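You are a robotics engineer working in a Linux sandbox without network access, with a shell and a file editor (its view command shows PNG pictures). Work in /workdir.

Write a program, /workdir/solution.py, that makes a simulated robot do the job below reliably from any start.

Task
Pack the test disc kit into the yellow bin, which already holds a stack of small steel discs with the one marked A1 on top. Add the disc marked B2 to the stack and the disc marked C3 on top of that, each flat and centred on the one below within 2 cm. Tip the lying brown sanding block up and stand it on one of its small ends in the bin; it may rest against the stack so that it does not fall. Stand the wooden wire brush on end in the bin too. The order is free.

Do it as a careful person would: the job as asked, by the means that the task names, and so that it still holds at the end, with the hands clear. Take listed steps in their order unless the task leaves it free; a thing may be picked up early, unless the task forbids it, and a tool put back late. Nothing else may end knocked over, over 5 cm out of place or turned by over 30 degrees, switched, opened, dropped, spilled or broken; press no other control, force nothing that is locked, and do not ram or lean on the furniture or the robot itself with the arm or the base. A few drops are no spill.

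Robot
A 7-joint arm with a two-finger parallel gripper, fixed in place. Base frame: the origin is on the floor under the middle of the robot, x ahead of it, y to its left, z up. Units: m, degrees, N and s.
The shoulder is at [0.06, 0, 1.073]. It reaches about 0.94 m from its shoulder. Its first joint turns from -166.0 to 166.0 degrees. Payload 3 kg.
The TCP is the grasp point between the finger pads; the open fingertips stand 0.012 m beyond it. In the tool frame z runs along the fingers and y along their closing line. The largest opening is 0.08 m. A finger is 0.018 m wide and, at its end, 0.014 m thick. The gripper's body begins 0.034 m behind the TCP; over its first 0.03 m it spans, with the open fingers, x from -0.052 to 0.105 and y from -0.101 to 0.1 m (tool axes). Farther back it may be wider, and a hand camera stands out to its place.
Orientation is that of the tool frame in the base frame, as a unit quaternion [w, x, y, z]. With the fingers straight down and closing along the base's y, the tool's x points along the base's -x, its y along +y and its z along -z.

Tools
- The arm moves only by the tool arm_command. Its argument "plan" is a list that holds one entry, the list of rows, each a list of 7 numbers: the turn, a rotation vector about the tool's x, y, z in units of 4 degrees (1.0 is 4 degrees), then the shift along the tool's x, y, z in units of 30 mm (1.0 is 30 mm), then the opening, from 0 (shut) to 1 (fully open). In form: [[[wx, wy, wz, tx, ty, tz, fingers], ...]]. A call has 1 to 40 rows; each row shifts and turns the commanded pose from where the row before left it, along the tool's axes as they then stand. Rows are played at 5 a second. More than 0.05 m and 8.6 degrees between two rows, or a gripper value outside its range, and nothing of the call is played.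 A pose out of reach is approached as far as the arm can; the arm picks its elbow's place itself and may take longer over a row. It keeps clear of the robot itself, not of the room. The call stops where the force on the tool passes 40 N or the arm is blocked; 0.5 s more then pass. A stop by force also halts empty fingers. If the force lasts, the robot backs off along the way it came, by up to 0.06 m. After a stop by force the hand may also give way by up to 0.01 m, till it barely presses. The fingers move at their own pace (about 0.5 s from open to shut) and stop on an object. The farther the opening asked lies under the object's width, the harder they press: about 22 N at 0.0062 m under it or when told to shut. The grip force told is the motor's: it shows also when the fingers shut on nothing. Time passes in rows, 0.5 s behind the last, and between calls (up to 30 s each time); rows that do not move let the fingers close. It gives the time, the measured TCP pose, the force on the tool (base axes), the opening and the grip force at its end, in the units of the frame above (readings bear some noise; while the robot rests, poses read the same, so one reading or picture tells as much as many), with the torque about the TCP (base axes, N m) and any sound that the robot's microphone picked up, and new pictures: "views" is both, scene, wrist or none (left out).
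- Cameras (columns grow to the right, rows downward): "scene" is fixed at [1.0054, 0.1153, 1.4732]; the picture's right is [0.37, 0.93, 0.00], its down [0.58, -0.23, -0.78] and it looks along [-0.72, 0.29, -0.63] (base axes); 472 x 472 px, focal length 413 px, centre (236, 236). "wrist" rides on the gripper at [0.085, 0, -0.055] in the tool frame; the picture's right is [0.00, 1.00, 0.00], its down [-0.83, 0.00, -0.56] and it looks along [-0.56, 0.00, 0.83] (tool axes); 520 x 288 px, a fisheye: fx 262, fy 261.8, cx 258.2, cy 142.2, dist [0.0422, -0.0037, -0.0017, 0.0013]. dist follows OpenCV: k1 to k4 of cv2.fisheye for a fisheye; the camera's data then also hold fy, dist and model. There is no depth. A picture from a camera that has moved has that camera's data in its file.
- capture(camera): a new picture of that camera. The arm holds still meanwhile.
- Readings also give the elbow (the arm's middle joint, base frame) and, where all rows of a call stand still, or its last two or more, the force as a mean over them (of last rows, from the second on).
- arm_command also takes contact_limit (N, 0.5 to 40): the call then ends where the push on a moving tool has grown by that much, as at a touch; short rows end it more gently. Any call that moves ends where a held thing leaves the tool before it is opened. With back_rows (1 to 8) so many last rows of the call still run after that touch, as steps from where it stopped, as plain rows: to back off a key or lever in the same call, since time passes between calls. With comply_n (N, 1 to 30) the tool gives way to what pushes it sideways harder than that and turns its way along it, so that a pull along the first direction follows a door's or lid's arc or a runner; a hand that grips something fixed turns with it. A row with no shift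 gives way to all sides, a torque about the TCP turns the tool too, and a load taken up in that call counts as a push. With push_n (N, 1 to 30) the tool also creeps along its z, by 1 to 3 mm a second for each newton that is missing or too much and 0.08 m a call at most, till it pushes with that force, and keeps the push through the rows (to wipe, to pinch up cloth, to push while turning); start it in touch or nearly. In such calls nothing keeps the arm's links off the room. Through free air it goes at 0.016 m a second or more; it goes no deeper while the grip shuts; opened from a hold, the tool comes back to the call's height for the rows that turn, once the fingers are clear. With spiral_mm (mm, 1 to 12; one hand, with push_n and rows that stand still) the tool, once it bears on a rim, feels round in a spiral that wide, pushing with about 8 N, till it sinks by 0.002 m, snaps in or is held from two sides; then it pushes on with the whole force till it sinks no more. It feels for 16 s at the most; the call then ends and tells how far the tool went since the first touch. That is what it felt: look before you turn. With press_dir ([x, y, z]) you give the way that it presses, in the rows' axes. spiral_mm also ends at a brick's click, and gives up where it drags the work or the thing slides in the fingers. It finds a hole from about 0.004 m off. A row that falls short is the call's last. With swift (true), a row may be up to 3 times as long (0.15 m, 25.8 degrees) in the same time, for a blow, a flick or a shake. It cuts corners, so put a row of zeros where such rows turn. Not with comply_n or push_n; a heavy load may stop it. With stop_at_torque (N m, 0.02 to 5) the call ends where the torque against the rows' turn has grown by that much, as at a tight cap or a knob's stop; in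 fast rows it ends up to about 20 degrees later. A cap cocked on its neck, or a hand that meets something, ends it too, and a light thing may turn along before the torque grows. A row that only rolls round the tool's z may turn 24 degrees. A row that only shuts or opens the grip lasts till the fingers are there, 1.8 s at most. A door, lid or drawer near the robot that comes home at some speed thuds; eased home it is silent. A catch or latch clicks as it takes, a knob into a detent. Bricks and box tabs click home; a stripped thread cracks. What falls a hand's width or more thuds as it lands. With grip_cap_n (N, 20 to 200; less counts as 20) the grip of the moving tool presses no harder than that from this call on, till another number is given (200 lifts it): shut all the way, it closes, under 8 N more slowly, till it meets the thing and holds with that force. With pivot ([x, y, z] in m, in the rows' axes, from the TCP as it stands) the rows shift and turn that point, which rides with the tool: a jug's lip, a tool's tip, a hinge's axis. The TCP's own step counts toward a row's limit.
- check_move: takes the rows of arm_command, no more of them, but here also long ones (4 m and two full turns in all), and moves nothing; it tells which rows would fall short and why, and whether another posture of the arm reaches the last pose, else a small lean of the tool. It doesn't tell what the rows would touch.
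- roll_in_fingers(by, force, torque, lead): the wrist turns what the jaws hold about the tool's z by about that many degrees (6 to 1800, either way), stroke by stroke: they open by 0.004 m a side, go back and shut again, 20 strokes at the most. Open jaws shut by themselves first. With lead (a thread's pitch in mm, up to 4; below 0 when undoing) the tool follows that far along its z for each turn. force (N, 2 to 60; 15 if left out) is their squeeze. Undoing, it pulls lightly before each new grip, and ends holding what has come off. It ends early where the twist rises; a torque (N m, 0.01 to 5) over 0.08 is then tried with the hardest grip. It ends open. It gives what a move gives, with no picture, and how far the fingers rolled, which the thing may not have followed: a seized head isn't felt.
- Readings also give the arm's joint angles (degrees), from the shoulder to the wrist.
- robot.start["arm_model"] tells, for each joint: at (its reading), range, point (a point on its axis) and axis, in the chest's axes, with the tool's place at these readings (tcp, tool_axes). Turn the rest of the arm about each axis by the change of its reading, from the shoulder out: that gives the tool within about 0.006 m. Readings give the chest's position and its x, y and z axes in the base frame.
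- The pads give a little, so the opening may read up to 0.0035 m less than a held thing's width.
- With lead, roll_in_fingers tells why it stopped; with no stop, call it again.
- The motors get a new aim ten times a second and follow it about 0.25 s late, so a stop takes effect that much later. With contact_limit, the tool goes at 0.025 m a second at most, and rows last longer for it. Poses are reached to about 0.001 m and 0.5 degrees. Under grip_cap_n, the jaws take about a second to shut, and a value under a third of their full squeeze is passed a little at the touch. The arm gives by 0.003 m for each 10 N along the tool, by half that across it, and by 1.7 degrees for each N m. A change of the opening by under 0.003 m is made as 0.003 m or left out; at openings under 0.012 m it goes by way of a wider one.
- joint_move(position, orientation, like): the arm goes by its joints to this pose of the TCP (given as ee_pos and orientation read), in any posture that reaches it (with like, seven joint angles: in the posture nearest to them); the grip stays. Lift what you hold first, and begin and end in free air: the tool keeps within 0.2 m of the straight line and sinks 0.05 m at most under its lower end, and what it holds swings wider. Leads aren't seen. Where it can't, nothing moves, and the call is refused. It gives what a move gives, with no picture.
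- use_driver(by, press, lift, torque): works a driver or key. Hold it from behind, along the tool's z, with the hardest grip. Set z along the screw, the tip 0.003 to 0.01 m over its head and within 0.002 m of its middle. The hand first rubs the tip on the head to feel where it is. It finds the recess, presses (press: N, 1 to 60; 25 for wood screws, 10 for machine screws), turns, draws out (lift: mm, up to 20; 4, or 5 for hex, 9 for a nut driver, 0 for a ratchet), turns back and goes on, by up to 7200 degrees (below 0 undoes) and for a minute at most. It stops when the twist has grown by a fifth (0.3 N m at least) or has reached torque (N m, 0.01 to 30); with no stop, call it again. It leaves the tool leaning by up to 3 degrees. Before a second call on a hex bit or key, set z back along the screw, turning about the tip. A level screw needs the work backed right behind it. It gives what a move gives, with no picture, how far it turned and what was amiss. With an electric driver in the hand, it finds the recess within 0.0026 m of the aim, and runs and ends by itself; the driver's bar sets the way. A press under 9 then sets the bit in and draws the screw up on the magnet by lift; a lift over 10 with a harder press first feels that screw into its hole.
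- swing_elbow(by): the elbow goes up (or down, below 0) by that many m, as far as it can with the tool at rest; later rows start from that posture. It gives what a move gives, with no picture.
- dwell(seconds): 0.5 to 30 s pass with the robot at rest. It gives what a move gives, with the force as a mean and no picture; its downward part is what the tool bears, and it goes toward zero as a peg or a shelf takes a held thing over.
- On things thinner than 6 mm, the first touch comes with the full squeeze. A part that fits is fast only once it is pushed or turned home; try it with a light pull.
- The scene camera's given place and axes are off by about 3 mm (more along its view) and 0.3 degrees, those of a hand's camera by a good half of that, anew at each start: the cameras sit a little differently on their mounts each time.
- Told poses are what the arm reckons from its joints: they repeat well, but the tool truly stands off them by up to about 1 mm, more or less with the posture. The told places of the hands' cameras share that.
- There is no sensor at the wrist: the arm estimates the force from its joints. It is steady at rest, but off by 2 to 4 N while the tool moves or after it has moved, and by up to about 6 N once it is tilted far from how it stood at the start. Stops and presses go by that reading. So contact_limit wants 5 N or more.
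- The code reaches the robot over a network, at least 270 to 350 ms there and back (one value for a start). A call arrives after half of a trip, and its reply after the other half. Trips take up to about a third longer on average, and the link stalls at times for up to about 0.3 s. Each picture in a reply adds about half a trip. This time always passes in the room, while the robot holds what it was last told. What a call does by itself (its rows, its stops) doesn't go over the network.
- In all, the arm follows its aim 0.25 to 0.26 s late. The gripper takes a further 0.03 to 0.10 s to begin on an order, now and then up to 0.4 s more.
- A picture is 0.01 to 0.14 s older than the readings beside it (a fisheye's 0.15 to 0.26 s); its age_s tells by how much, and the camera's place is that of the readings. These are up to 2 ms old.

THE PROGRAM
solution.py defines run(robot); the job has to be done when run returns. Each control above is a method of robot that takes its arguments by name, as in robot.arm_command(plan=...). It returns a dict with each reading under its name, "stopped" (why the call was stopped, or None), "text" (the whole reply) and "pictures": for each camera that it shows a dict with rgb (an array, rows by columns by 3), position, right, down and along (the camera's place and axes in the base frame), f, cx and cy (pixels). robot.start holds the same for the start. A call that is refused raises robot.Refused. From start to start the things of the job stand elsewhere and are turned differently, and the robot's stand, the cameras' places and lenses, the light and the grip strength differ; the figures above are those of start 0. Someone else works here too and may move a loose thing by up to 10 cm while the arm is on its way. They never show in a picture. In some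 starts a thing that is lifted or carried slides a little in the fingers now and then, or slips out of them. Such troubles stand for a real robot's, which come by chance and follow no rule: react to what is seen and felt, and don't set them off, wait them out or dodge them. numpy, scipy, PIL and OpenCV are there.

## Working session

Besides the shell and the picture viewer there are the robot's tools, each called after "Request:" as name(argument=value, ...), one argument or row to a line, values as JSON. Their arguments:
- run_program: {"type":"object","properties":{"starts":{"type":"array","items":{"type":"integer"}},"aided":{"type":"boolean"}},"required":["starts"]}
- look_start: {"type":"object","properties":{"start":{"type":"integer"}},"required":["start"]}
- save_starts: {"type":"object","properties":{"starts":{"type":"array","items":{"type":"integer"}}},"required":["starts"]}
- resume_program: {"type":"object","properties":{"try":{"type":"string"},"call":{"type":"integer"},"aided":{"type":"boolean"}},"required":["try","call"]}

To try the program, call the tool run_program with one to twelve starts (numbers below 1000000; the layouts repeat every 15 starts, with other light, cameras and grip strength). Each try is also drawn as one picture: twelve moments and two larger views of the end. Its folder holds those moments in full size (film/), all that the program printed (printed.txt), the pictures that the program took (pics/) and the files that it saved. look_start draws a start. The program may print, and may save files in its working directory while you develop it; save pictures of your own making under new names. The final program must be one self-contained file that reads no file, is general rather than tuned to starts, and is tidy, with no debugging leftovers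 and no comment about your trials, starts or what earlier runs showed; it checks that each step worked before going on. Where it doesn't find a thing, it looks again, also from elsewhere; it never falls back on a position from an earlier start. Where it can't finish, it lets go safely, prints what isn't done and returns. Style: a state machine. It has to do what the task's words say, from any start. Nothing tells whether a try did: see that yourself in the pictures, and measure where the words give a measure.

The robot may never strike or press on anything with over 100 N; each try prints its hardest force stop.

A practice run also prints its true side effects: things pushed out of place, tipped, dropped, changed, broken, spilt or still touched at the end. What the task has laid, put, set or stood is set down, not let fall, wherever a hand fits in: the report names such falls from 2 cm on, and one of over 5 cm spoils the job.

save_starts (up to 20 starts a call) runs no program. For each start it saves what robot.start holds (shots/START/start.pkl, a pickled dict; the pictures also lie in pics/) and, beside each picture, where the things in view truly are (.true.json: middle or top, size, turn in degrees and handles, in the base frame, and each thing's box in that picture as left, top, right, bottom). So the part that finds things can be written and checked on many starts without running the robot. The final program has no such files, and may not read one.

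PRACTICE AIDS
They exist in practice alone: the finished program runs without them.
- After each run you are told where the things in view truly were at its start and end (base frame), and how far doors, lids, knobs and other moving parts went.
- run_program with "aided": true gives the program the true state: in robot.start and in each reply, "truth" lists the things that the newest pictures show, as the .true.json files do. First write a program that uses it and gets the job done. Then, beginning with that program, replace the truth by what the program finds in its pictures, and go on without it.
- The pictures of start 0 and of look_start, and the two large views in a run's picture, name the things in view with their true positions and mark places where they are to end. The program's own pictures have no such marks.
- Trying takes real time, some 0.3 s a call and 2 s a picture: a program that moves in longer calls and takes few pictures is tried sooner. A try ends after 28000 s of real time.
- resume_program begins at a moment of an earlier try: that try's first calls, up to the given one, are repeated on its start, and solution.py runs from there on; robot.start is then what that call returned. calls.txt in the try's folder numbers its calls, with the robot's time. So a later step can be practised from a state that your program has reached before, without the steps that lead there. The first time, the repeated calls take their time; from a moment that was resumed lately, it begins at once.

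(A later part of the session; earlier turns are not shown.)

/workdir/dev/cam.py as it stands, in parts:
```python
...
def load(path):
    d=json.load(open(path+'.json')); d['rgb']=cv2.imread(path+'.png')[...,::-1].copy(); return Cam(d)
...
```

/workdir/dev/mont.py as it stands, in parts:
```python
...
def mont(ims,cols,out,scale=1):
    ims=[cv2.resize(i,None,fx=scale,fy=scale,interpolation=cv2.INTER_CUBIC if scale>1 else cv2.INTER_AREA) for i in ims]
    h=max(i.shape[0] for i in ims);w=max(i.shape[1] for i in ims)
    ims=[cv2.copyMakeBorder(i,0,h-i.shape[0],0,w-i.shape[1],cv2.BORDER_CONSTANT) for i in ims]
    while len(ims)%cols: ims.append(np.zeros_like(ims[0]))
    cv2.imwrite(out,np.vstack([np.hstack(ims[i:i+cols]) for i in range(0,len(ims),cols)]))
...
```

Request:
run_program(
  starts=[15,16,17,18,19,20,21,22],
  aided=true,
)

```text
start 15: the program ran to its end; ended at 50 s after 36 calls; force stops 0; side effects: none; picture: runs/016_start15/film.png
truly, at the start (base frame, m): steel test disc middle [0.44, 0.745, 0.81], turned 133.0 degrees; steel test disc middle [0.108, 0.595, 0.874], turned 89.0 degrees; steel test disc middle [0.326, 0.555, 0.81], turned -151.0 degrees; sanding block middle [0.578, 0.248, 0.815], turned -180.0 degrees; parts bin middle [0.11, 0.665, 0.862], turned 179.0 degrees; wire brush middle [0.528, 0.513, 0.82], turned -157.0 degrees; steel test disc middle [0.108, 0.595, 0.854], turned 89.0 degrees; steel test disc middle [0.108, 0.595, 0.834], turned 89.0 degrees; steel test disc middle [0.108, 0.595, 0.814], turned 89.0 degrees
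truly, at the end (base frame, m): steel test disc middle [0.44, 0.745, 0.81], turned 133.0 degrees; steel test disc middle [0.108, 0.595, 0.874], turned 89.0 degrees; steel test disc middle [0.326, 0.555, 0.81], turned -151.0 degrees; sanding block middle [0.578, 0.248, 0.815], turned -180.0 degrees; parts bin middle [0.11, 0.665, 0.862], turned 179.0 degrees; wire brush middle [0.528, 0.513, 0.82], turned -157.0 degrees; lid middle [0.671, 0.771, 0.904], turned -37.0 degrees; sponge middle [0.728, 0.63, 0.816]; guide pin middle [0.778, 0.492, 0.849], turned -45.0 degrees; stainless steel powder jar middle [0.671, 0.771, 0.854], turned -37.0 degrees; lid middle [0.587, 0.856, 0.904], turned -57.0 degrees; tool steel powder jar middle [0.587, 0.856, 0.854], turned -57.0 degrees; spare mould block middle [0.785, 0.389, 0.825], turned -45.0 degrees; kitchen scale tare button middle [0.289, 0.777, 0.819], slid to -0.0 (shut 0.0, open 0.002); steel sample cup middle [0.884, 0.587, 0.83], turned -45.0 degrees; kitchen scale middle [0.311, 0.877, 0.809], turned -45.0 degrees
truly, parts that move: kitchen scale tare button slides from 0 (shut) to 2 (open) mm: -0 at the start, -0 to -0 on the way, -0 at the end; mould cleaner bottle trigger turns from 0 (shut) to 20 (open) degrees: -0 at the start, -0 to -0 on the way, -0 at the end

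start 16: the program ran to its end; ended at 52 s after 36 calls; force stops 0; side effects: none; picture: runs/016_start16/film.png
truly, at the start (base frame, m): steel test disc middle [0.553, 0.393, 0.81], turned -88.0 degrees; steel test disc middle [0.246, 0.505, 0.874], turned -30.0 degrees; steel test disc middle [0.42, 0.593, 0.81], turned -101.0 degrees; sanding block middle [0.427, 0.273, 0.815], turned 175.0 degrees; parts bin middle [0.307, 0.47, 0.862], turned 60.0 degrees; wire brush middle [0.643, 0.569, 0.82], turned 143.0 degrees; steel test disc middle [0.246, 0.505, 0.854], turned -30.0 degrees; steel test disc middle [0.247, 0.505, 0.834], turned -30.0 degrees; steel test disc middle [0.247, 0.505, 0.814], turned -30.0 degrees
truly, at the end (base frame, m): steel test disc middle [0.553, 0.393, 0.81], turned -88.0 degrees; steel test disc middle [0.246, 0.505, 0.874], turned -30.0 degrees; steel test disc middle [0.42, 0.593, 0.81], turned -101.0 degrees; sanding block middle [0.427, 0.273, 0.815], turned 175.0 degrees; parts bin middle [0.307, 0.47, 0.862], turned 60.0 degrees; wire brush middle [0.643, 0.569, 0.82], turned 143.0 degrees; lid middle [0.742, 0.7, 0.904], turned -37.0 degrees; lid middle [0.657, 0.785, 0.904], turned -57.0 degrees; stainless steel powder jar middle [0.742, 0.7, 0.854], turned -37.0 degrees; tool steel powder jar middle [0.657, 0.785, 0.854], turned -57.0 degrees; sponge middle [0.799, 0.559, 0.816]; kitchen scale tare button middle [0.36, 0.707, 0.819], slid to -0.0 (shut 0.0, open 0.002); guide pin middle [0.848, 0.422, 0.849], turned -45.0 degrees; kitchen scale middle [0.382, 0.806, 0.809], turned -45.0 degrees; spare mould block middle [0.855, 0.319, 0.825], turned -45.0 degrees; steel sample cup middle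 [0.954, 0.517, 0.83], turned -45.0 degrees
truly, parts that move: kitchen scale tare button slides from 0 (shut) to 2 (open) mm: -0 at the start, -0 to -0 on the way, -0 at the end; mould cleaner bottle trigger turns from 0 (shut) to 20 (open) degrees: -0 at the start, -0 to -0 on the way, -0 at the end

start 17: the program ran to its end; ended at 54 s after 36 calls; force stops 0; side effects: none; picture: runs/016_start17/film.png
truly, at the start (base frame, m): steel test disc middle [0.6, 0.241, 0.81], turned -169.0 degrees; steel test disc middle [0.305, 0.508, 0.874], turned 145.0 degrees; steel test disc middle [0.45, 0.627, 0.81], turned 29.0 degrees; sanding block middle [0.407, 0.269, 0.815], turned 16.0 degrees; parts bin middle [0.248, 0.548, 0.862], turned -125.0 degrees; wire brush middle [0.58, 0.472, 0.82], turned -134.0 degrees; steel test disc middle [0.305, 0.508, 0.854], turned 145.0 degrees; steel test disc middle [0.305, 0.508, 0.834], turned 145.0 degrees; steel test disc middle [0.305, 0.508, 0.814], turned 145.0 degrees; kitchen scale tare button middle [0.325, 0.671, 0.819], slid to -0.0 (shut 0.0, open 0.002); kitchen scale middle [0.346, 0.771, 0.809], turned -45.0 degrees
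truly, at the end (base frame, m): steel test disc middle [0.6, 0.241, 0.81], turned -169.0 degrees; steel test disc middle [0.305, 0.508, 0.874], turned 145.0 degrees; steel test disc middle [0.45, 0.627, 0.81], turned 29.0 degrees; sanding block middle [0.407, 0.269, 0.815], turned 16.0 degrees; parts bin middle [0.248, 0.548, 0.862], turned -125.0 degrees; wire brush middle [0.58, 0.472, 0.82], turned -134.0 degrees; lid middle [0.707, 0.665, 0.904], turned -37.0 degrees; lid middle [0.622, 0.75, 0.904], turned -57.0 degrees; stainless steel powder jar middle [0.707, 0.665, 0.854], turned -37.0 degrees; sponge middle [0.764, 0.523, 0.816]; tool steel powder jar middle [0.622, 0.75, 0.854], turned -57.0 degrees; guide pin middle [0.813, 0.386, 0.849], turned -45.0 degrees; kitchen scale tare button middle [0.325, 0.671, 0.819], slid to -0.0 (shut 0.0, open 0.002); spare mould block middle [0.82, 0.283, 0.825], turned -45.0 degrees; steel sample cup middle [0.919, 0.481, 0.83], turned -45.0 degrees; kitchen scale middle [0.346, 0.771, 0.809], turned -45.0 degrees
truly, parts that move: kitchen scale tare button slides from 0 (shut) to 2 (open) mm: -0 at the start, -0 to -0 on the way, -0 at the end; mould cleaner bottle trigger turns from 0 (shut) to 20 (open) degrees: -0 at the start, -0 to -0 on the way, -0 at the end

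start 18: the program ran to its end; ended at 54 s after 36 calls; force stops 0; side effects: none; picture: runs/016_start18/film.png
truly, at the start (base frame, m): steel test disc middle [0.561, 0.408, 0.81], turned -159.0 degrees; steel test disc middle [0.207, 0.51, 0.874], turned -35.0 degrees; steel test disc middle [0.388, 0.578, 0.81], turned -82.0 degrees; sanding block middle [0.528, 0.165, 0.815], turned -8.0 degrees; parts bin middle [0.264, 0.47, 0.862], turned 55.0 degrees; wire brush middle [0.555, 0.527, 0.82], turned -42.0 degrees; steel test disc middle [0.207, 0.51, 0.854], turned -35.0 degrees; steel test disc middle [0.207, 0.51, 0.834], turned -35.0 degrees; steel test disc middle [0.207, 0.51, 0.814], turned -35.0 degrees; kitchen scale tare button middle [0.254, 0.671, 0.819], slid to -0.0 (shut 0.0, open 0.002)
truly, at the end (base frame, m): steel test disc middle [0.561, 0.408, 0.81], turned -159.0 degrees; steel test disc middle [0.207, 0.51, 0.874], turned -35.0 degrees; steel test disc middle [0.388, 0.578, 0.81], turned -82.0 degrees; sanding block middle [0.528, 0.165, 0.815], turned -8.0 degrees; parts bin middle [0.264, 0.47, 0.862], turned 55.0 degrees; wire brush middle [0.555, 0.527, 0.82], turned -42.0 degrees; lid middle [0.636, 0.665, 0.904], turned -37.0 degrees; lid middle [0.552, 0.75, 0.904], turned -57.0 degrees; stainless steel powder jar middle [0.636, 0.665, 0.854], turned -37.0 degrees; tool steel powder jar middle [0.552, 0.75, 0.854], turned -57.0 degrees; sponge middle [0.693, 0.523, 0.816]; guide pin middle [0.742, 0.386, 0.849], turned -45.0 degrees; kitchen scale tare button middle [0.254, 0.671, 0.819], slid to -0.0 (shut 0.0, open 0.002); steel sample cup middle [0.849, 0.481, 0.83], turned -45.0 degrees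; steel test disc middle [0.207, 0.51, 0.854], turned -35.0 degrees; steel test disc middle [0.207, 0.51, 0.834], turned -35.0 degrees
truly, parts that move: kitchen scale tare button slides from 0 (shut) to 2 (open) mm: -0 at the start, -0 to -0 on the way, -0 at the end; mould cleaner bottle trigger turns from 0 (shut) to 20 (open) degrees: -0 at the start, -0 to -0 on the way, -0 at the end

start 19: the program ran to its end; ended at 53 s after 36 calls; force stops 0; side effects: none; picture: runs/016_start19/film.png
truly, at the start (base frame, m): steel test disc middle [0.423, 0.241, 0.81], turned 4.0 degrees; steel test disc middle [0.184, 0.495, 0.874], turned -45.0 degrees; steel test disc middle [0.323, 0.55, 0.81], turned 83.0 degrees; sanding block middle [0.604, 0.157, 0.815], turned 5.0 degrees; parts bin middle [0.233, 0.446, 0.862], turned 45.0 degrees; wire brush middle [0.555, 0.527, 0.82], turned -42.0 degrees; steel test disc middle [0.184, 0.495, 0.854], turned -45.0 degrees; steel test disc middle [0.184, 0.495, 0.834], turned -45.0 degrees; steel test disc middle [0.184, 0.495, 0.814], turned -45.0 degrees
truly, at the end (base frame, m): steel test disc middle [0.423, 0.241, 0.81], turned 4.0 degrees; steel test disc middle [0.184, 0.495, 0.874], turned -45.0 degrees; steel test disc middle [0.323, 0.55, 0.81], turned 83.0 degrees; sanding block middle [0.604, 0.157, 0.815], turned 5.0 degrees; parts bin middle [0.233, 0.446, 0.862], turned 45.0 degrees; wire brush middle [0.555, 0.527, 0.82], turned -42.0 degrees; lid middle [0.636, 0.665, 0.904], turned -37.0 degrees; lid middle [0.551, 0.75, 0.904], turned -57.0 degrees; stainless steel powder jar middle [0.636, 0.665, 0.854], turned -37.0 degrees; tool steel powder jar middle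 [0.551, 0.75, 0.854], turned -57.0 degrees; sponge middle [0.693, 0.524, 0.816]; guide pin middle [0.742, 0.386, 0.849], turned -45.0 degrees; kitchen scale tare button middle [0.254, 0.671, 0.819], slid to -0.0 (shut 0.0, open 0.002); steel sample cup middle [0.848, 0.481, 0.83], turned -45.0 degrees; kitchen scale middle [0.275, 0.771, 0.809], turned -45.0 degrees; spare mould block middle [0.749, 0.283, 0.825], turned -45.0 degrees
truly, parts that move: kitchen scale tare button slides from 0 (shut) to 2 (open) mm: -0 at the start, -0 to -0 on the way, -0 at the end; mould cleaner bottle trigger turns from 0 (shut) to 20 (open) degrees: -0 at the start, -0 to -0 on the way, -0 at the end

start 20: the program ran to its end; ended at 56 s after 36 calls; force stops 0; side effects: none; picture: runs/016_start20/film.png
truly, at the start (base frame, m): steel test disc middle [0.499, 0.301, 0.81], turned 52.0 degrees; steel test disc middle [0.238, 0.558, 0.874], turned -139.0 degrees; steel test disc middle [0.431, 0.727, 0.81], turned 37.0 degrees; sanding block middle [0.404, 0.182, 0.815], turned 95.0 degrees; parts bin middle [0.185, 0.512, 0.862], turned -49.0 degrees; wire brush middle [0.549, 0.472, 0.82], turned -45.0 degrees; steel test disc middle [0.238, 0.558, 0.854], turned -139.0 degrees; steel test disc middle [0.238, 0.558, 0.834], turned -138.0 degrees; steel test disc middle [0.238, 0.558, 0.814], turned -138.0 degrees
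truly, at the end (base frame, m): steel test disc middle [0.499, 0.301, 0.81], turned 52.0 degrees; steel test disc middle [0.238, 0.558, 0.874], turned -139.0 degrees; steel test disc middle [0.431, 0.727, 0.81], turned 37.0 degrees; sanding block middle [0.404, 0.182, 0.815], turned 95.0 degrees; parts bin middle [0.185, 0.512, 0.862], turned -49.0 degrees; wire brush middle [0.549, 0.472, 0.82], turned -45.0 degrees; lid middle [0.636, 0.665, 0.904], turned -37.0 degrees; stainless steel powder jar middle [0.636, 0.665, 0.854], turned -37.0 degrees; sponge middle [0.693, 0.523, 0.816]; lid middle [0.552, 0.75, 0.904], turned -57.0 degrees; guide pin middle [0.742, 0.386, 0.849], turned -45.0 degrees; tool steel powder jar middle [0.552, 0.75, 0.854], turned -57.0 degrees; spare mould block middle [0.75, 0.283, 0.825], turned -45.0 degrees; steel sample cup middle [0.849, 0.481, 0.83], turned -45.0 degrees; kitchen scale tare button middle [0.254, 0.671, 0.819], slid to -0.0 (shut 0.0, open 0.002); kitchen scale middle [0.276, 0.771, 0.809], turned -45.0 degrees
truly, parts that move: kitchen scale tare button slides from 0 (shut) to 2 (open) mm: -0 at the start, -0 to -0 on the way, -0 at the end; mould cleaner bottle trigger turns from 0 (shut) to 20 (open) degrees: -0 at the start, -0 to -0 on the way, -0 at the end

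start 21: the program ran to its end; ended at 52 s after 36 calls; force stops 0; side effects: none; picture: runs/016_start21/film.png
truly, at the start (base frame, m): steel test disc middle [0.485, 0.475, 0.81], turned 143.0 degrees; steel test disc middle [0.208, 0.467, 0.874], turned 112.0 degrees; steel test disc middle [0.36, 0.603, 0.81], turned 18.0 degrees; sanding block middle [0.406, 0.331, 0.815], turned -20.0 degrees; parts bin middle [0.182, 0.532, 0.862], turned -158.0 degrees; wire brush middle [0.617, 0.405, 0.82], turned 47.0 degrees
truly, at the end (base frame, m): steel test disc middle [0.485, 0.475, 0.81], turned 143.0 degrees; steel test disc middle [0.208, 0.467, 0.874], turned 112.0 degrees; steel test disc middle [0.36, 0.603, 0.81], turned 18.0 degrees; sanding block middle [0.406, 0.331, 0.815], turned -20.0 degrees; parts bin middle [0.182, 0.532, 0.862], turned -158.0 degrees; wire brush middle [0.617, 0.405, 0.82], turned 47.0 degrees; guide pin middle [0.778, 0.422, 0.849], turned -45.0 degrees; sponge middle [0.728, 0.559, 0.816]; spare mould block middle [0.785, 0.319, 0.825], turned -45.0 degrees; lid middle [0.671, 0.7, 0.904], turned -37.0 degrees; stainless steel powder jar middle [0.671, 0.7, 0.854], turned -37.0 degrees; steel sample cup middle [0.884, 0.517, 0.83], turned -45.0 degrees; guide pin middle [0.888, 0.311, 0.849], turned -45.0 degrees; lid middle [0.587, 0.785, 0.904], turned -57.0 degrees; tool steel powder jar middle [0.587, 0.785, 0.854], turned -57.0 degrees; guide pin middle [0.838, 0.152, 0.829], turned -45.0 degrees
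truly, parts that move: kitchen scale tare button slides from 0 (shut) to 2 (open) mm: -0 at the start, -0 to -0 on the way, -0 at the end; mould cleaner bottle trigger turns from 0 (shut) to 20 (open) degrees: -0 at the start, -0 to -0 on the way, -0 at the end

start 22: the program ran to its end; ended at 52 s after 36 calls; force stops 0; side effects: none; picture: runs/016_start22/film.png
truly, at the start (base frame, m): steel test disc middle [0.564, 0.29, 0.81], turned 99.0 degrees; steel test disc middle [0.115, 0.47, 0.874], turned 52.0 degrees; steel test disc middle [0.466, 0.537, 0.81], turned -122.0 degrees; sanding block middle [0.245, 0.39, 0.815], turned 56.0 degrees; parts bin middle [0.158, 0.525, 0.862], turned 142.0 degrees; wire brush middle [0.52, 0.635, 0.82], turned -49.0 degrees
truly, at the end (base frame, m): steel test disc middle [0.564, 0.29, 0.81], turned 99.0 degrees; steel test disc middle [0.115, 0.47, 0.874], turned 52.0 degrees; steel test disc middle [0.466, 0.537, 0.81], turned -122.0 degrees; sanding block middle [0.245, 0.39, 0.815], turned 56.0 degrees; parts bin middle [0.158, 0.525, 0.862], turned 142.0 degrees; wire brush middle [0.52, 0.635, 0.82], turned -49.0 degrees; lid middle [0.636, 0.735, 0.904], turned -37.0 degrees; lid middle [0.552, 0.82, 0.904], turned -57.0 degrees; stainless steel powder jar middle [0.636, 0.735, 0.854], turned -37.0 degrees; tool steel powder jar middle [0.552, 0.82, 0.854], turned -57.0 degrees; sponge middle [0.693, 0.594, 0.816]; kitchen scale tare button middle [0.254, 0.742, 0.819], slid to -0.0 (shut 0.0, open 0.002); kitchen scale middle [0.276, 0.841, 0.809], turned -45.0 degrees; guide pin middle [0.742, 0.457, 0.849], turned -45.0 degrees; steel parts dish middle [0.431, 0.997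, 0.821], turned -45.0 degrees; steel sample cup middle [0.849, 0.552, 0.83], turned -45.0 degrees
truly, parts that move: mould cleaner bottle trigger turns from 0 (shut) to 20 (open) degrees: -0 at the start, -0 to -0 on the way, -0 at the end; kitchen scale tare button slides from 0 (shut) to 2 (open) mm: -0 at the start, -0 to -0 on the way, -0 at the end
```

```bash
cd /workdir; ls runs/016_start15 src dev; cat runs/016_*/printed.txt | head; du -sh runs; df -h /workdir | tail -1
```

```text
dev:
base.py
cam.py
exp.py
exp2.py
exp3.py
exp4.py
kin.py
mont.py
tour.py

runs/016_start15:
calls.txt
film
film.png
pics
printed.txt
solution.py
tour.pkl

src:
10_geometry.py
30_arm.py
272M	runs
/dev/vda        252G  1.7G   80G   2% /
```

Request:
run_program(
  starts=[23,24,25,26,27,28,29],
  aided=true,
)

```text
start 23: the program ran to its end; ended at 55 s after 36 calls; force stops 0; side effects: none; picture: runs/017_start23/film.png
truly, at the start (base frame, m): steel test disc middle [0.596, 0.474, 0.81], turned 98.0 degrees; steel test disc middle [0.307, 0.575, 0.874], turned 165.0 degrees; steel test disc middle [0.466, 0.699, 0.81], turned 138.0 degrees; sanding block middle [0.455, 0.378, 0.815], turned 163.0 degrees; parts bin middle [0.24, 0.593, 0.862], turned -105.0 degrees; wire brush middle [0.638, 0.585, 0.82], turned 123.0 degrees; steel test disc middle [0.307, 0.575, 0.854], turned 165.0 degrees; steel test disc middle [0.307, 0.575, 0.834], turned 165.0 degrees; steel test disc middle [0.307, 0.575, 0.814], turned 165.0 degrees
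truly, at the end (base frame, m): steel test disc middle [0.596, 0.474, 0.81], turned 98.0 degrees; steel test disc middle [0.307, 0.575, 0.874], turned 165.0 degrees; steel test disc middle [0.466, 0.699, 0.81], turned 138.0 degrees; sanding block middle [0.455, 0.378, 0.815], turned 163.0 degrees; parts bin middle [0.24, 0.593, 0.862], turned -105.0 degrees; wire brush middle [0.638, 0.585, 0.82], turned 123.0 degrees; lid middle [0.707, 0.735, 0.904], turned -37.0 degrees; stainless steel powder jar middle [0.707, 0.735, 0.854], turned -37.0 degrees; sponge middle [0.764, 0.594, 0.816]; lid middle [0.622, 0.82, 0.904], turned -57.0 degrees; tool steel powder jar middle [0.622, 0.82, 0.854], turned -57.0 degrees; guide pin middle [0.813, 0.457, 0.849], turned -45.0 degrees; kitchen scale tare button middle [0.325, 0.742, 0.819], slid to -0.0 (shut 0.0, open 0.002); spare mould block middle [0.82, 0.354, 0.825], turned -45.0 degrees; steel sample cup middle [0.919, 0.552, 0.83], turned -45.0 degrees; kitchen scale middle [0.346, 0.841, 0.809], turned -45.0 degrees
truly, parts that move: kitchen scale tare button slides from 0 (shut) to 2 (open) mm: -0 at the start, -0 to -0 on the way, -0 at the end; mould cleaner bottle trigger turns from 0 (shut) to 20 (open) degrees: -0 at the start, -0 to -0 on the way, -0 at the end

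start 24: the program ran to its end; ended at 52 s after 36 calls; force stops 0; side effects: none; picture: runs/017_start24/film.png
truly, at the start (base frame, m): steel test disc middle [0.571, -0.021, 0.81], turned -84.0 degrees; steel test disc middle [0.538, 0.409, 0.874], turned -130.0 degrees; steel test disc middle [0.709, 0.176, 0.81], turned 92.0 degrees; sanding block middle [0.483, -0.14, 0.815], turned 89.0 degrees; parts bin middle [0.493, 0.356, 0.862], turned -40.0 degrees; wire brush middle [0.758, -0.062, 0.82], turned -79.0 degrees; steel test disc middle [0.538, 0.409, 0.854], turned -130.0 degrees; steel test disc middle [0.538, 0.409, 0.834], turned -130.0 degrees; steel test disc middle [0.538, 0.409, 0.814], turned -130.0 degrees
truly, at the end (base frame, m): steel test disc middle [0.571, -0.021, 0.81], turned -84.0 degrees; steel test disc middle [0.538, 0.409, 0.874], turned -130.0 degrees; steel test disc middle [0.709, 0.176, 0.81], turned 92.0 degrees; sanding block middle [0.483, -0.14, 0.815], turned 89.0 degrees; parts bin middle [0.493, 0.356, 0.862], turned -40.0 degrees; wire brush middle [0.758, -0.062, 0.82], turned -79.0 degrees; lid middle [0.97, 0.02, 0.904], turned -82.0 degrees; sponge middle [0.91, -0.12, 0.816]; stainless steel powder jar middle [0.97, 0.02, 0.854], turned -82.0 degrees; lid middle [0.97, 0.14, 0.904], turned -102.0 degrees; guide pin middle [0.848, -0.252, 0.849], turned -90.0 degrees; tool steel powder jar middle [0.97, 0.14, 0.854], turned -102.0 degrees; spare mould block middle [0.78, -0.33, 0.825], turned -90.0 degrees; steel sample cup middle [0.99, -0.26, 0.83], turned -90.0 degrees; guide pin middle [0.848, -0.408, 0.849], turned -90.0 degrees; kitchen scale middle [0.79, 0.35, 0.809],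 turned -90.0 degrees
truly, parts that move: kitchen scale tare button slides from 0 (shut) to 2 (open) mm: -0 at the start, -0 to -0 on the way, -0 at the end; mould cleaner bottle trigger turns from 0 (shut) to 20 (open) degrees: -0 at the start, -0 to -0 on the way, -0 at the end

start 25: the program ran to its end; ended at 52 s after 36 calls; force stops 0; side effects: none; picture: runs/017_start25/film.png
truly, at the start (base frame, m): steel test disc middle [0.506, 0.327, 0.81], turned -159.0 degrees; steel test disc middle [0.02, 0.717, 0.874], turned -45.0 degrees; steel test disc middle [0.303, 0.484, 0.81], turned 140.0 degrees; sanding block middle [0.44, 0.175, 0.815], turned 124.0 degrees; parts bin middle [0.069, 0.668, 0.862], turned 45.0 degrees; wire brush middle [0.486, 0.714, 0.82], turned -25.0 degrees
truly, at the end (base frame, m): steel test disc middle [0.506, 0.327, 0.81], turned -159.0 degrees; steel test disc middle [0.02, 0.717, 0.874], turned -45.0 degrees; steel test disc middle [0.303, 0.484, 0.81], turned 140.0 degrees; sanding block middle [0.44, 0.175, 0.815], turned 124.0 degrees; parts bin middle [0.069, 0.668, 0.862], turned 45.0 degrees; wire brush middle [0.486, 0.714, 0.82], turned -25.0 degrees; lid middle [0.552, 0.82, 0.904], turned -57.0 degrees; lid middle [0.636, 0.735, 0.904], turned -37.0 degrees; tool steel powder jar middle [0.552, 0.82, 0.854], turned -57.0 degrees; kitchen scale tare button middle [0.254, 0.742, 0.819], slid to -0.0 (shut 0.0, open 0.002); stainless steel powder jar middle [0.636, 0.735, 0.854], turned -37.0 degrees; kitchen scale middle [0.276, 0.841, 0.809], turned -45.0 degrees; sponge middle [0.693, 0.594, 0.816]; steel parts dish middle [0.431, 0.997, 0.821], turned -45.0 degrees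; guide pin middle [0.742, 0.457, 0.849], turned -45.0 degrees; steel test disc middle [0.02, 0.717, 0.854], turned -45.0 degrees
truly, parts that move: kitchen scale tare button slides from 0 (shut) to 2 (open) mm: -0 at the start, -0 to -0 on the way, -0 at the end; mould cleaner bottle trigger turns from 0 (shut) to 20 (open) degrees: -0 at the start, -0 to -0 on the way, -0 at the end

start 26: the program ran to its end; ended at 54 s after 36 calls; force stops 0; side effects: none; picture: runs/017_start26/film.png
truly, at the start (base frame, m): steel test disc middle [0.504, 0.408, 0.81], turned 24.0 degrees; steel test disc middle [0.204, 0.465, 0.874], turned -80.0 degrees; steel test disc middle [0.408, 0.671, 0.81], turned -154.0 degrees; sanding block middle [0.566, 0.255, 0.815], turned -35.0 degrees; parts bin middle [0.216, 0.396, 0.862], turned 10.0 degrees; wire brush middle [0.543, 0.538, 0.82], turned -40.0 degrees
truly, at the end (base frame, m): steel test disc middle [0.504, 0.408, 0.81], turned 24.0 degrees; steel test disc middle [0.204, 0.465, 0.874], turned -80.0 degrees; steel test disc middle [0.408, 0.671, 0.81], turned -154.0 degrees; sanding block middle [0.566, 0.255, 0.815], turned -35.0 degrees; parts bin middle [0.216, 0.396, 0.862], turned 10.0 degrees; wire brush middle [0.543, 0.538, 0.82], turned -40.0 degrees; lid middle [0.636, 0.665, 0.904], turned -37.0 degrees; lid middle [0.551, 0.75, 0.904], turned -57.0 degrees; stainless steel powder jar middle [0.636, 0.665, 0.854], turned -37.0 degrees; tool steel powder jar middle [0.551, 0.75, 0.854], turned -57.0 degrees; sponge middle [0.693, 0.524, 0.816]; guide pin middle [0.742, 0.386, 0.849], turned -45.0 degrees; kitchen scale tare button middle [0.254, 0.671, 0.819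], slid to -0.0 (shut 0.0, open 0.002); steel test disc middle [0.204, 0.465, 0.854], turned -80.0 degrees; kitchen scale middle [0.275, 0.771, 0.809], turned -45.0 degrees; steel sample cup middle [0.848, 0.481, 0.83], turned -45.0 degrees
truly, parts that move: kitchen scale tare button slides from 0 (shut) to 2 (open) mm: -0 at the start, -0 to -0 on the way, -0 at the end; mould cleaner bottle trigger turns from 0 (shut) to 20 (open) degrees: -0 at the start, -0 to -0 on the way, -0 at the end

start 27: the program ran to its end; ended at 51 s after 36 calls; force stops 0; side effects: none; picture: runs/017_start27/film.png
truly, at the start (base frame, m): steel test disc middle [0.551, 0.477, 0.81], turned -130.0 degrees; steel test disc middle [0.284, 0.469, 0.874], turned 132.0 degrees; steel test disc middle [0.548, 0.323, 0.81], turned 34.0 degrees; sanding block middle [0.427, 0.378, 0.815], turned -106.0 degrees; parts bin middle [0.237, 0.521, 0.862], turned -138.0 degrees; wire brush middle [0.626, 0.527, 0.82], turned -42.0 degrees
truly, at the end (base frame, m): steel test disc middle [0.551, 0.477, 0.81], turned -130.0 degrees; steel test disc middle [0.548, 0.323, 0.81], turned 34.0 degrees; sanding block middle [0.427, 0.378, 0.815], turned -106.0 degrees; parts bin middle [0.237, 0.521, 0.862], turned -138.0 degrees; wire brush middle [0.626, 0.527, 0.82], turned -42.0 degrees; lid middle [0.707, 0.665, 0.904], turned -37.0 degrees; lid middle [0.622, 0.75, 0.904], turned -57.0 degrees; stainless steel powder jar middle [0.707, 0.665, 0.854], turned -37.0 degrees; sponge middle [0.764, 0.523, 0.816]; tool steel powder jar middle [0.622, 0.75, 0.854], turned -57.0 degrees; guide pin middle [0.813, 0.386, 0.849], turned -45.0 degrees; kitchen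 scale tare button middle [0.325, 0.671, 0.819], slid to -0.0 (shut 0.0, open 0.002); steel sample cup middle [0.919, 0.481, 0.83], turned -45.0 degrees; kitchen scale middle [0.346, 0.771, 0.809], turned -45.0 degrees; spare mould block middle [0.82, 0.283, 0.825], turned -45.0 degrees; steel parts dish middle [0.502, 0.926, 0.821], turned -45.0 degrees
truly, parts that move: kitchen scale tare button slides from 0 (shut) to 2 (open) mm: -0 at the start, -0 to -0 on the way, -0 at the end; mould cleaner bottle trigger turns from 0 (shut) to 20 (open) degrees: -0 at the start, -0 to -0 on the way, -0 at the end

start 28: the program ran to its end; ended at 55 s after 36 calls; force stops 0; side effects: none; picture: runs/017_start28/film.png
truly, at the start (base frame, m): steel test disc middle [0.614, 0.43, 0.81], turned -111.0 degrees; steel test disc middle [0.198, 0.511, 0.874], turned -21.0 degrees; steel test disc middle [0.42, 0.684, 0.81], turned 121.0 degrees; sanding block middle [0.44, 0.342, 0.815], turned -95.0 degrees; parts bin middle [0.264, 0.486, 0.862], turned 69.0 degrees; wire brush middle [0.626, 0.598, 0.82], turned -42.0 degrees; steel test disc middle [0.198, 0.511, 0.854], turned -21.0 degrees; steel test disc middle [0.198, 0.511, 0.834], turned -21.0 degrees; steel test disc middle [0.198, 0.511, 0.814], turned -21.0 degrees
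truly, at the end (base frame, m): steel test disc middle [0.614, 0.43, 0.81], turned -111.0 degrees; steel test disc middle [0.198, 0.511, 0.874], turned -21.0 degrees; steel test disc middle [0.42, 0.684, 0.81], turned 121.0 degrees; sanding block middle [0.44, 0.342, 0.815], turned -95.0 degrees; parts bin middle [0.264, 0.486, 0.862], turned 69.0 degrees; wire brush middle [0.626, 0.598, 0.82], turned -42.0 degrees; lid middle [0.707, 0.736, 0.904], turned -37.0 degrees; lid middle [0.622, 0.82, 0.904], turned -57.0 degrees; stainless steel powder jar middle [0.707, 0.736, 0.854], turned -37.0 degrees; sponge middle [0.763, 0.594, 0.816]; tool steel powder jar middle [0.622, 0.82, 0.854], turned -57.0 degrees; guide pin middle [0.813, 0.457, 0.849], turned -45.0 degrees; kitchen scale middle [0.346, 0.842, 0.809], turned -45.0 degrees; spare mould block middle [0.82, 0.354, 0.825], turned -45.0 degrees; steel sample cup middle [0.919, 0.552, 0.83], turned -45.0 degrees; steel test disc middle [0.198, 0.511, 0.854], turned -21.0 degrees
truly, parts that move: kitchen scale tare button slides from 0 (shut) to 2 (open) mm: -0 at the start, -0 to -0 on the way, -0 at the end; mould cleaner bottle trigger turns from 0 (shut) to 20 (open) degrees: -0 at the start, -0 to -0 on the way, -0 at the end

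start 29: the program ran to its end; ended at 53 s after 36 calls; force stops 0; side effects: none; picture: runs/017_start29/film.png
truly, at the start (base frame, m): steel test disc middle [0.578, 0.421, 0.81], turned 74.0 degrees; steel test disc middle [0.3, 0.366, 0.874], turned 94.0 degrees; steel test disc middle [0.391, 0.658, 0.81], turned 60.0 degrees; sanding block middle [0.509, 0.308, 0.815], turned -148.0 degrees; parts bin middle [0.295, 0.436, 0.862], turned -176.0 degrees; wire brush middle [0.579, 0.537, 0.82], turned -45.0 degrees
truly, at the end (base frame, m): steel test disc middle [0.578, 0.421, 0.81], turned 74.0 degrees; steel test disc middle [0.3, 0.366, 0.874], turned 94.0 degrees; steel test disc middle [0.391, 0.658, 0.81], turned 60.0 degrees; sanding block middle [0.509, 0.308, 0.815], turned -148.0 degrees; parts bin middle [0.295, 0.436, 0.862], turned -176.0 degrees; wire brush middle [0.579, 0.537, 0.82], turned -45.0 degrees; lid middle [0.672, 0.7, 0.904], turned -37.0 degrees; stainless steel powder jar middle [0.672, 0.7, 0.854], turned -37.0 degrees; lid middle [0.587, 0.785, 0.904], turned -57.0 degrees; sponge middle [0.728, 0.559, 0.816]; tool steel powder jar middle [0.587, 0.785, 0.854], turned -57.0 degrees; guide pin middle [0.778, 0.421, 0.849], turned -45.0 degrees; kitchen scale tare button middle [0.289, 0.706, 0.819], slid to -0.0 (shut 0.0, open 0.002); steel sample cup middle [0.884, 0.516, 0.83], turned -45.0 degrees; spare mould block middle [0.785, 0.318, 0.825], turned -45.0 degrees; kitchen scale middle [0.311, 0.806, 0.809], turned -45.0 degrees
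truly, parts that move: kitchen scale tare button slides from 0 (shut) to 2 (open) mm: -0 at the start, -0 to -0 on the way, -0 at the end; mould cleaner bottle trigger turns from 0 (shut) to 20 (open) degrees: -0 at the start, -0 to -0 on the way, -0 at the end
```

```bash
cd /workdir; ls runs/01[67]_*/tour.pkl | wc -l; cat runs/01[67]_*/printed.txt | head
cat > dev/data.py <<'E'
import pickle,glob,sys,numpy as np
def tours():
    for f in sorted(glob.glob('/workdir/runs/01[67]_start*/tour.pkl')):
        yield int(f.split('start')[1].split('/')[0]),pickle.load(open(f,'rb'))
def src(*names):
    g={}
    exec(compile(''.join(open(f).read() for n in names for f in glob.glob(f'/workdir/src/{n}*.py')),'src','exec'),g); return g
E
python3 - <<'E'
import sys; sys.path.insert(0,'/workdir/dev')
from data import *; from mont import mont
ims=[]
for s,t in tours():
    if s in (17,22,26,27,24):
        v=t['views']; ims+= [[x for x in v if x['name']==n][k]['pic']['rgb'][...,::-1] for n,k in (('parts bin',0),('sanding block',0),('wire brush',1),('steel test disc',3))]
mont(ims,4,'/tmp/a.png',0.8)
E
```

```text
15
```

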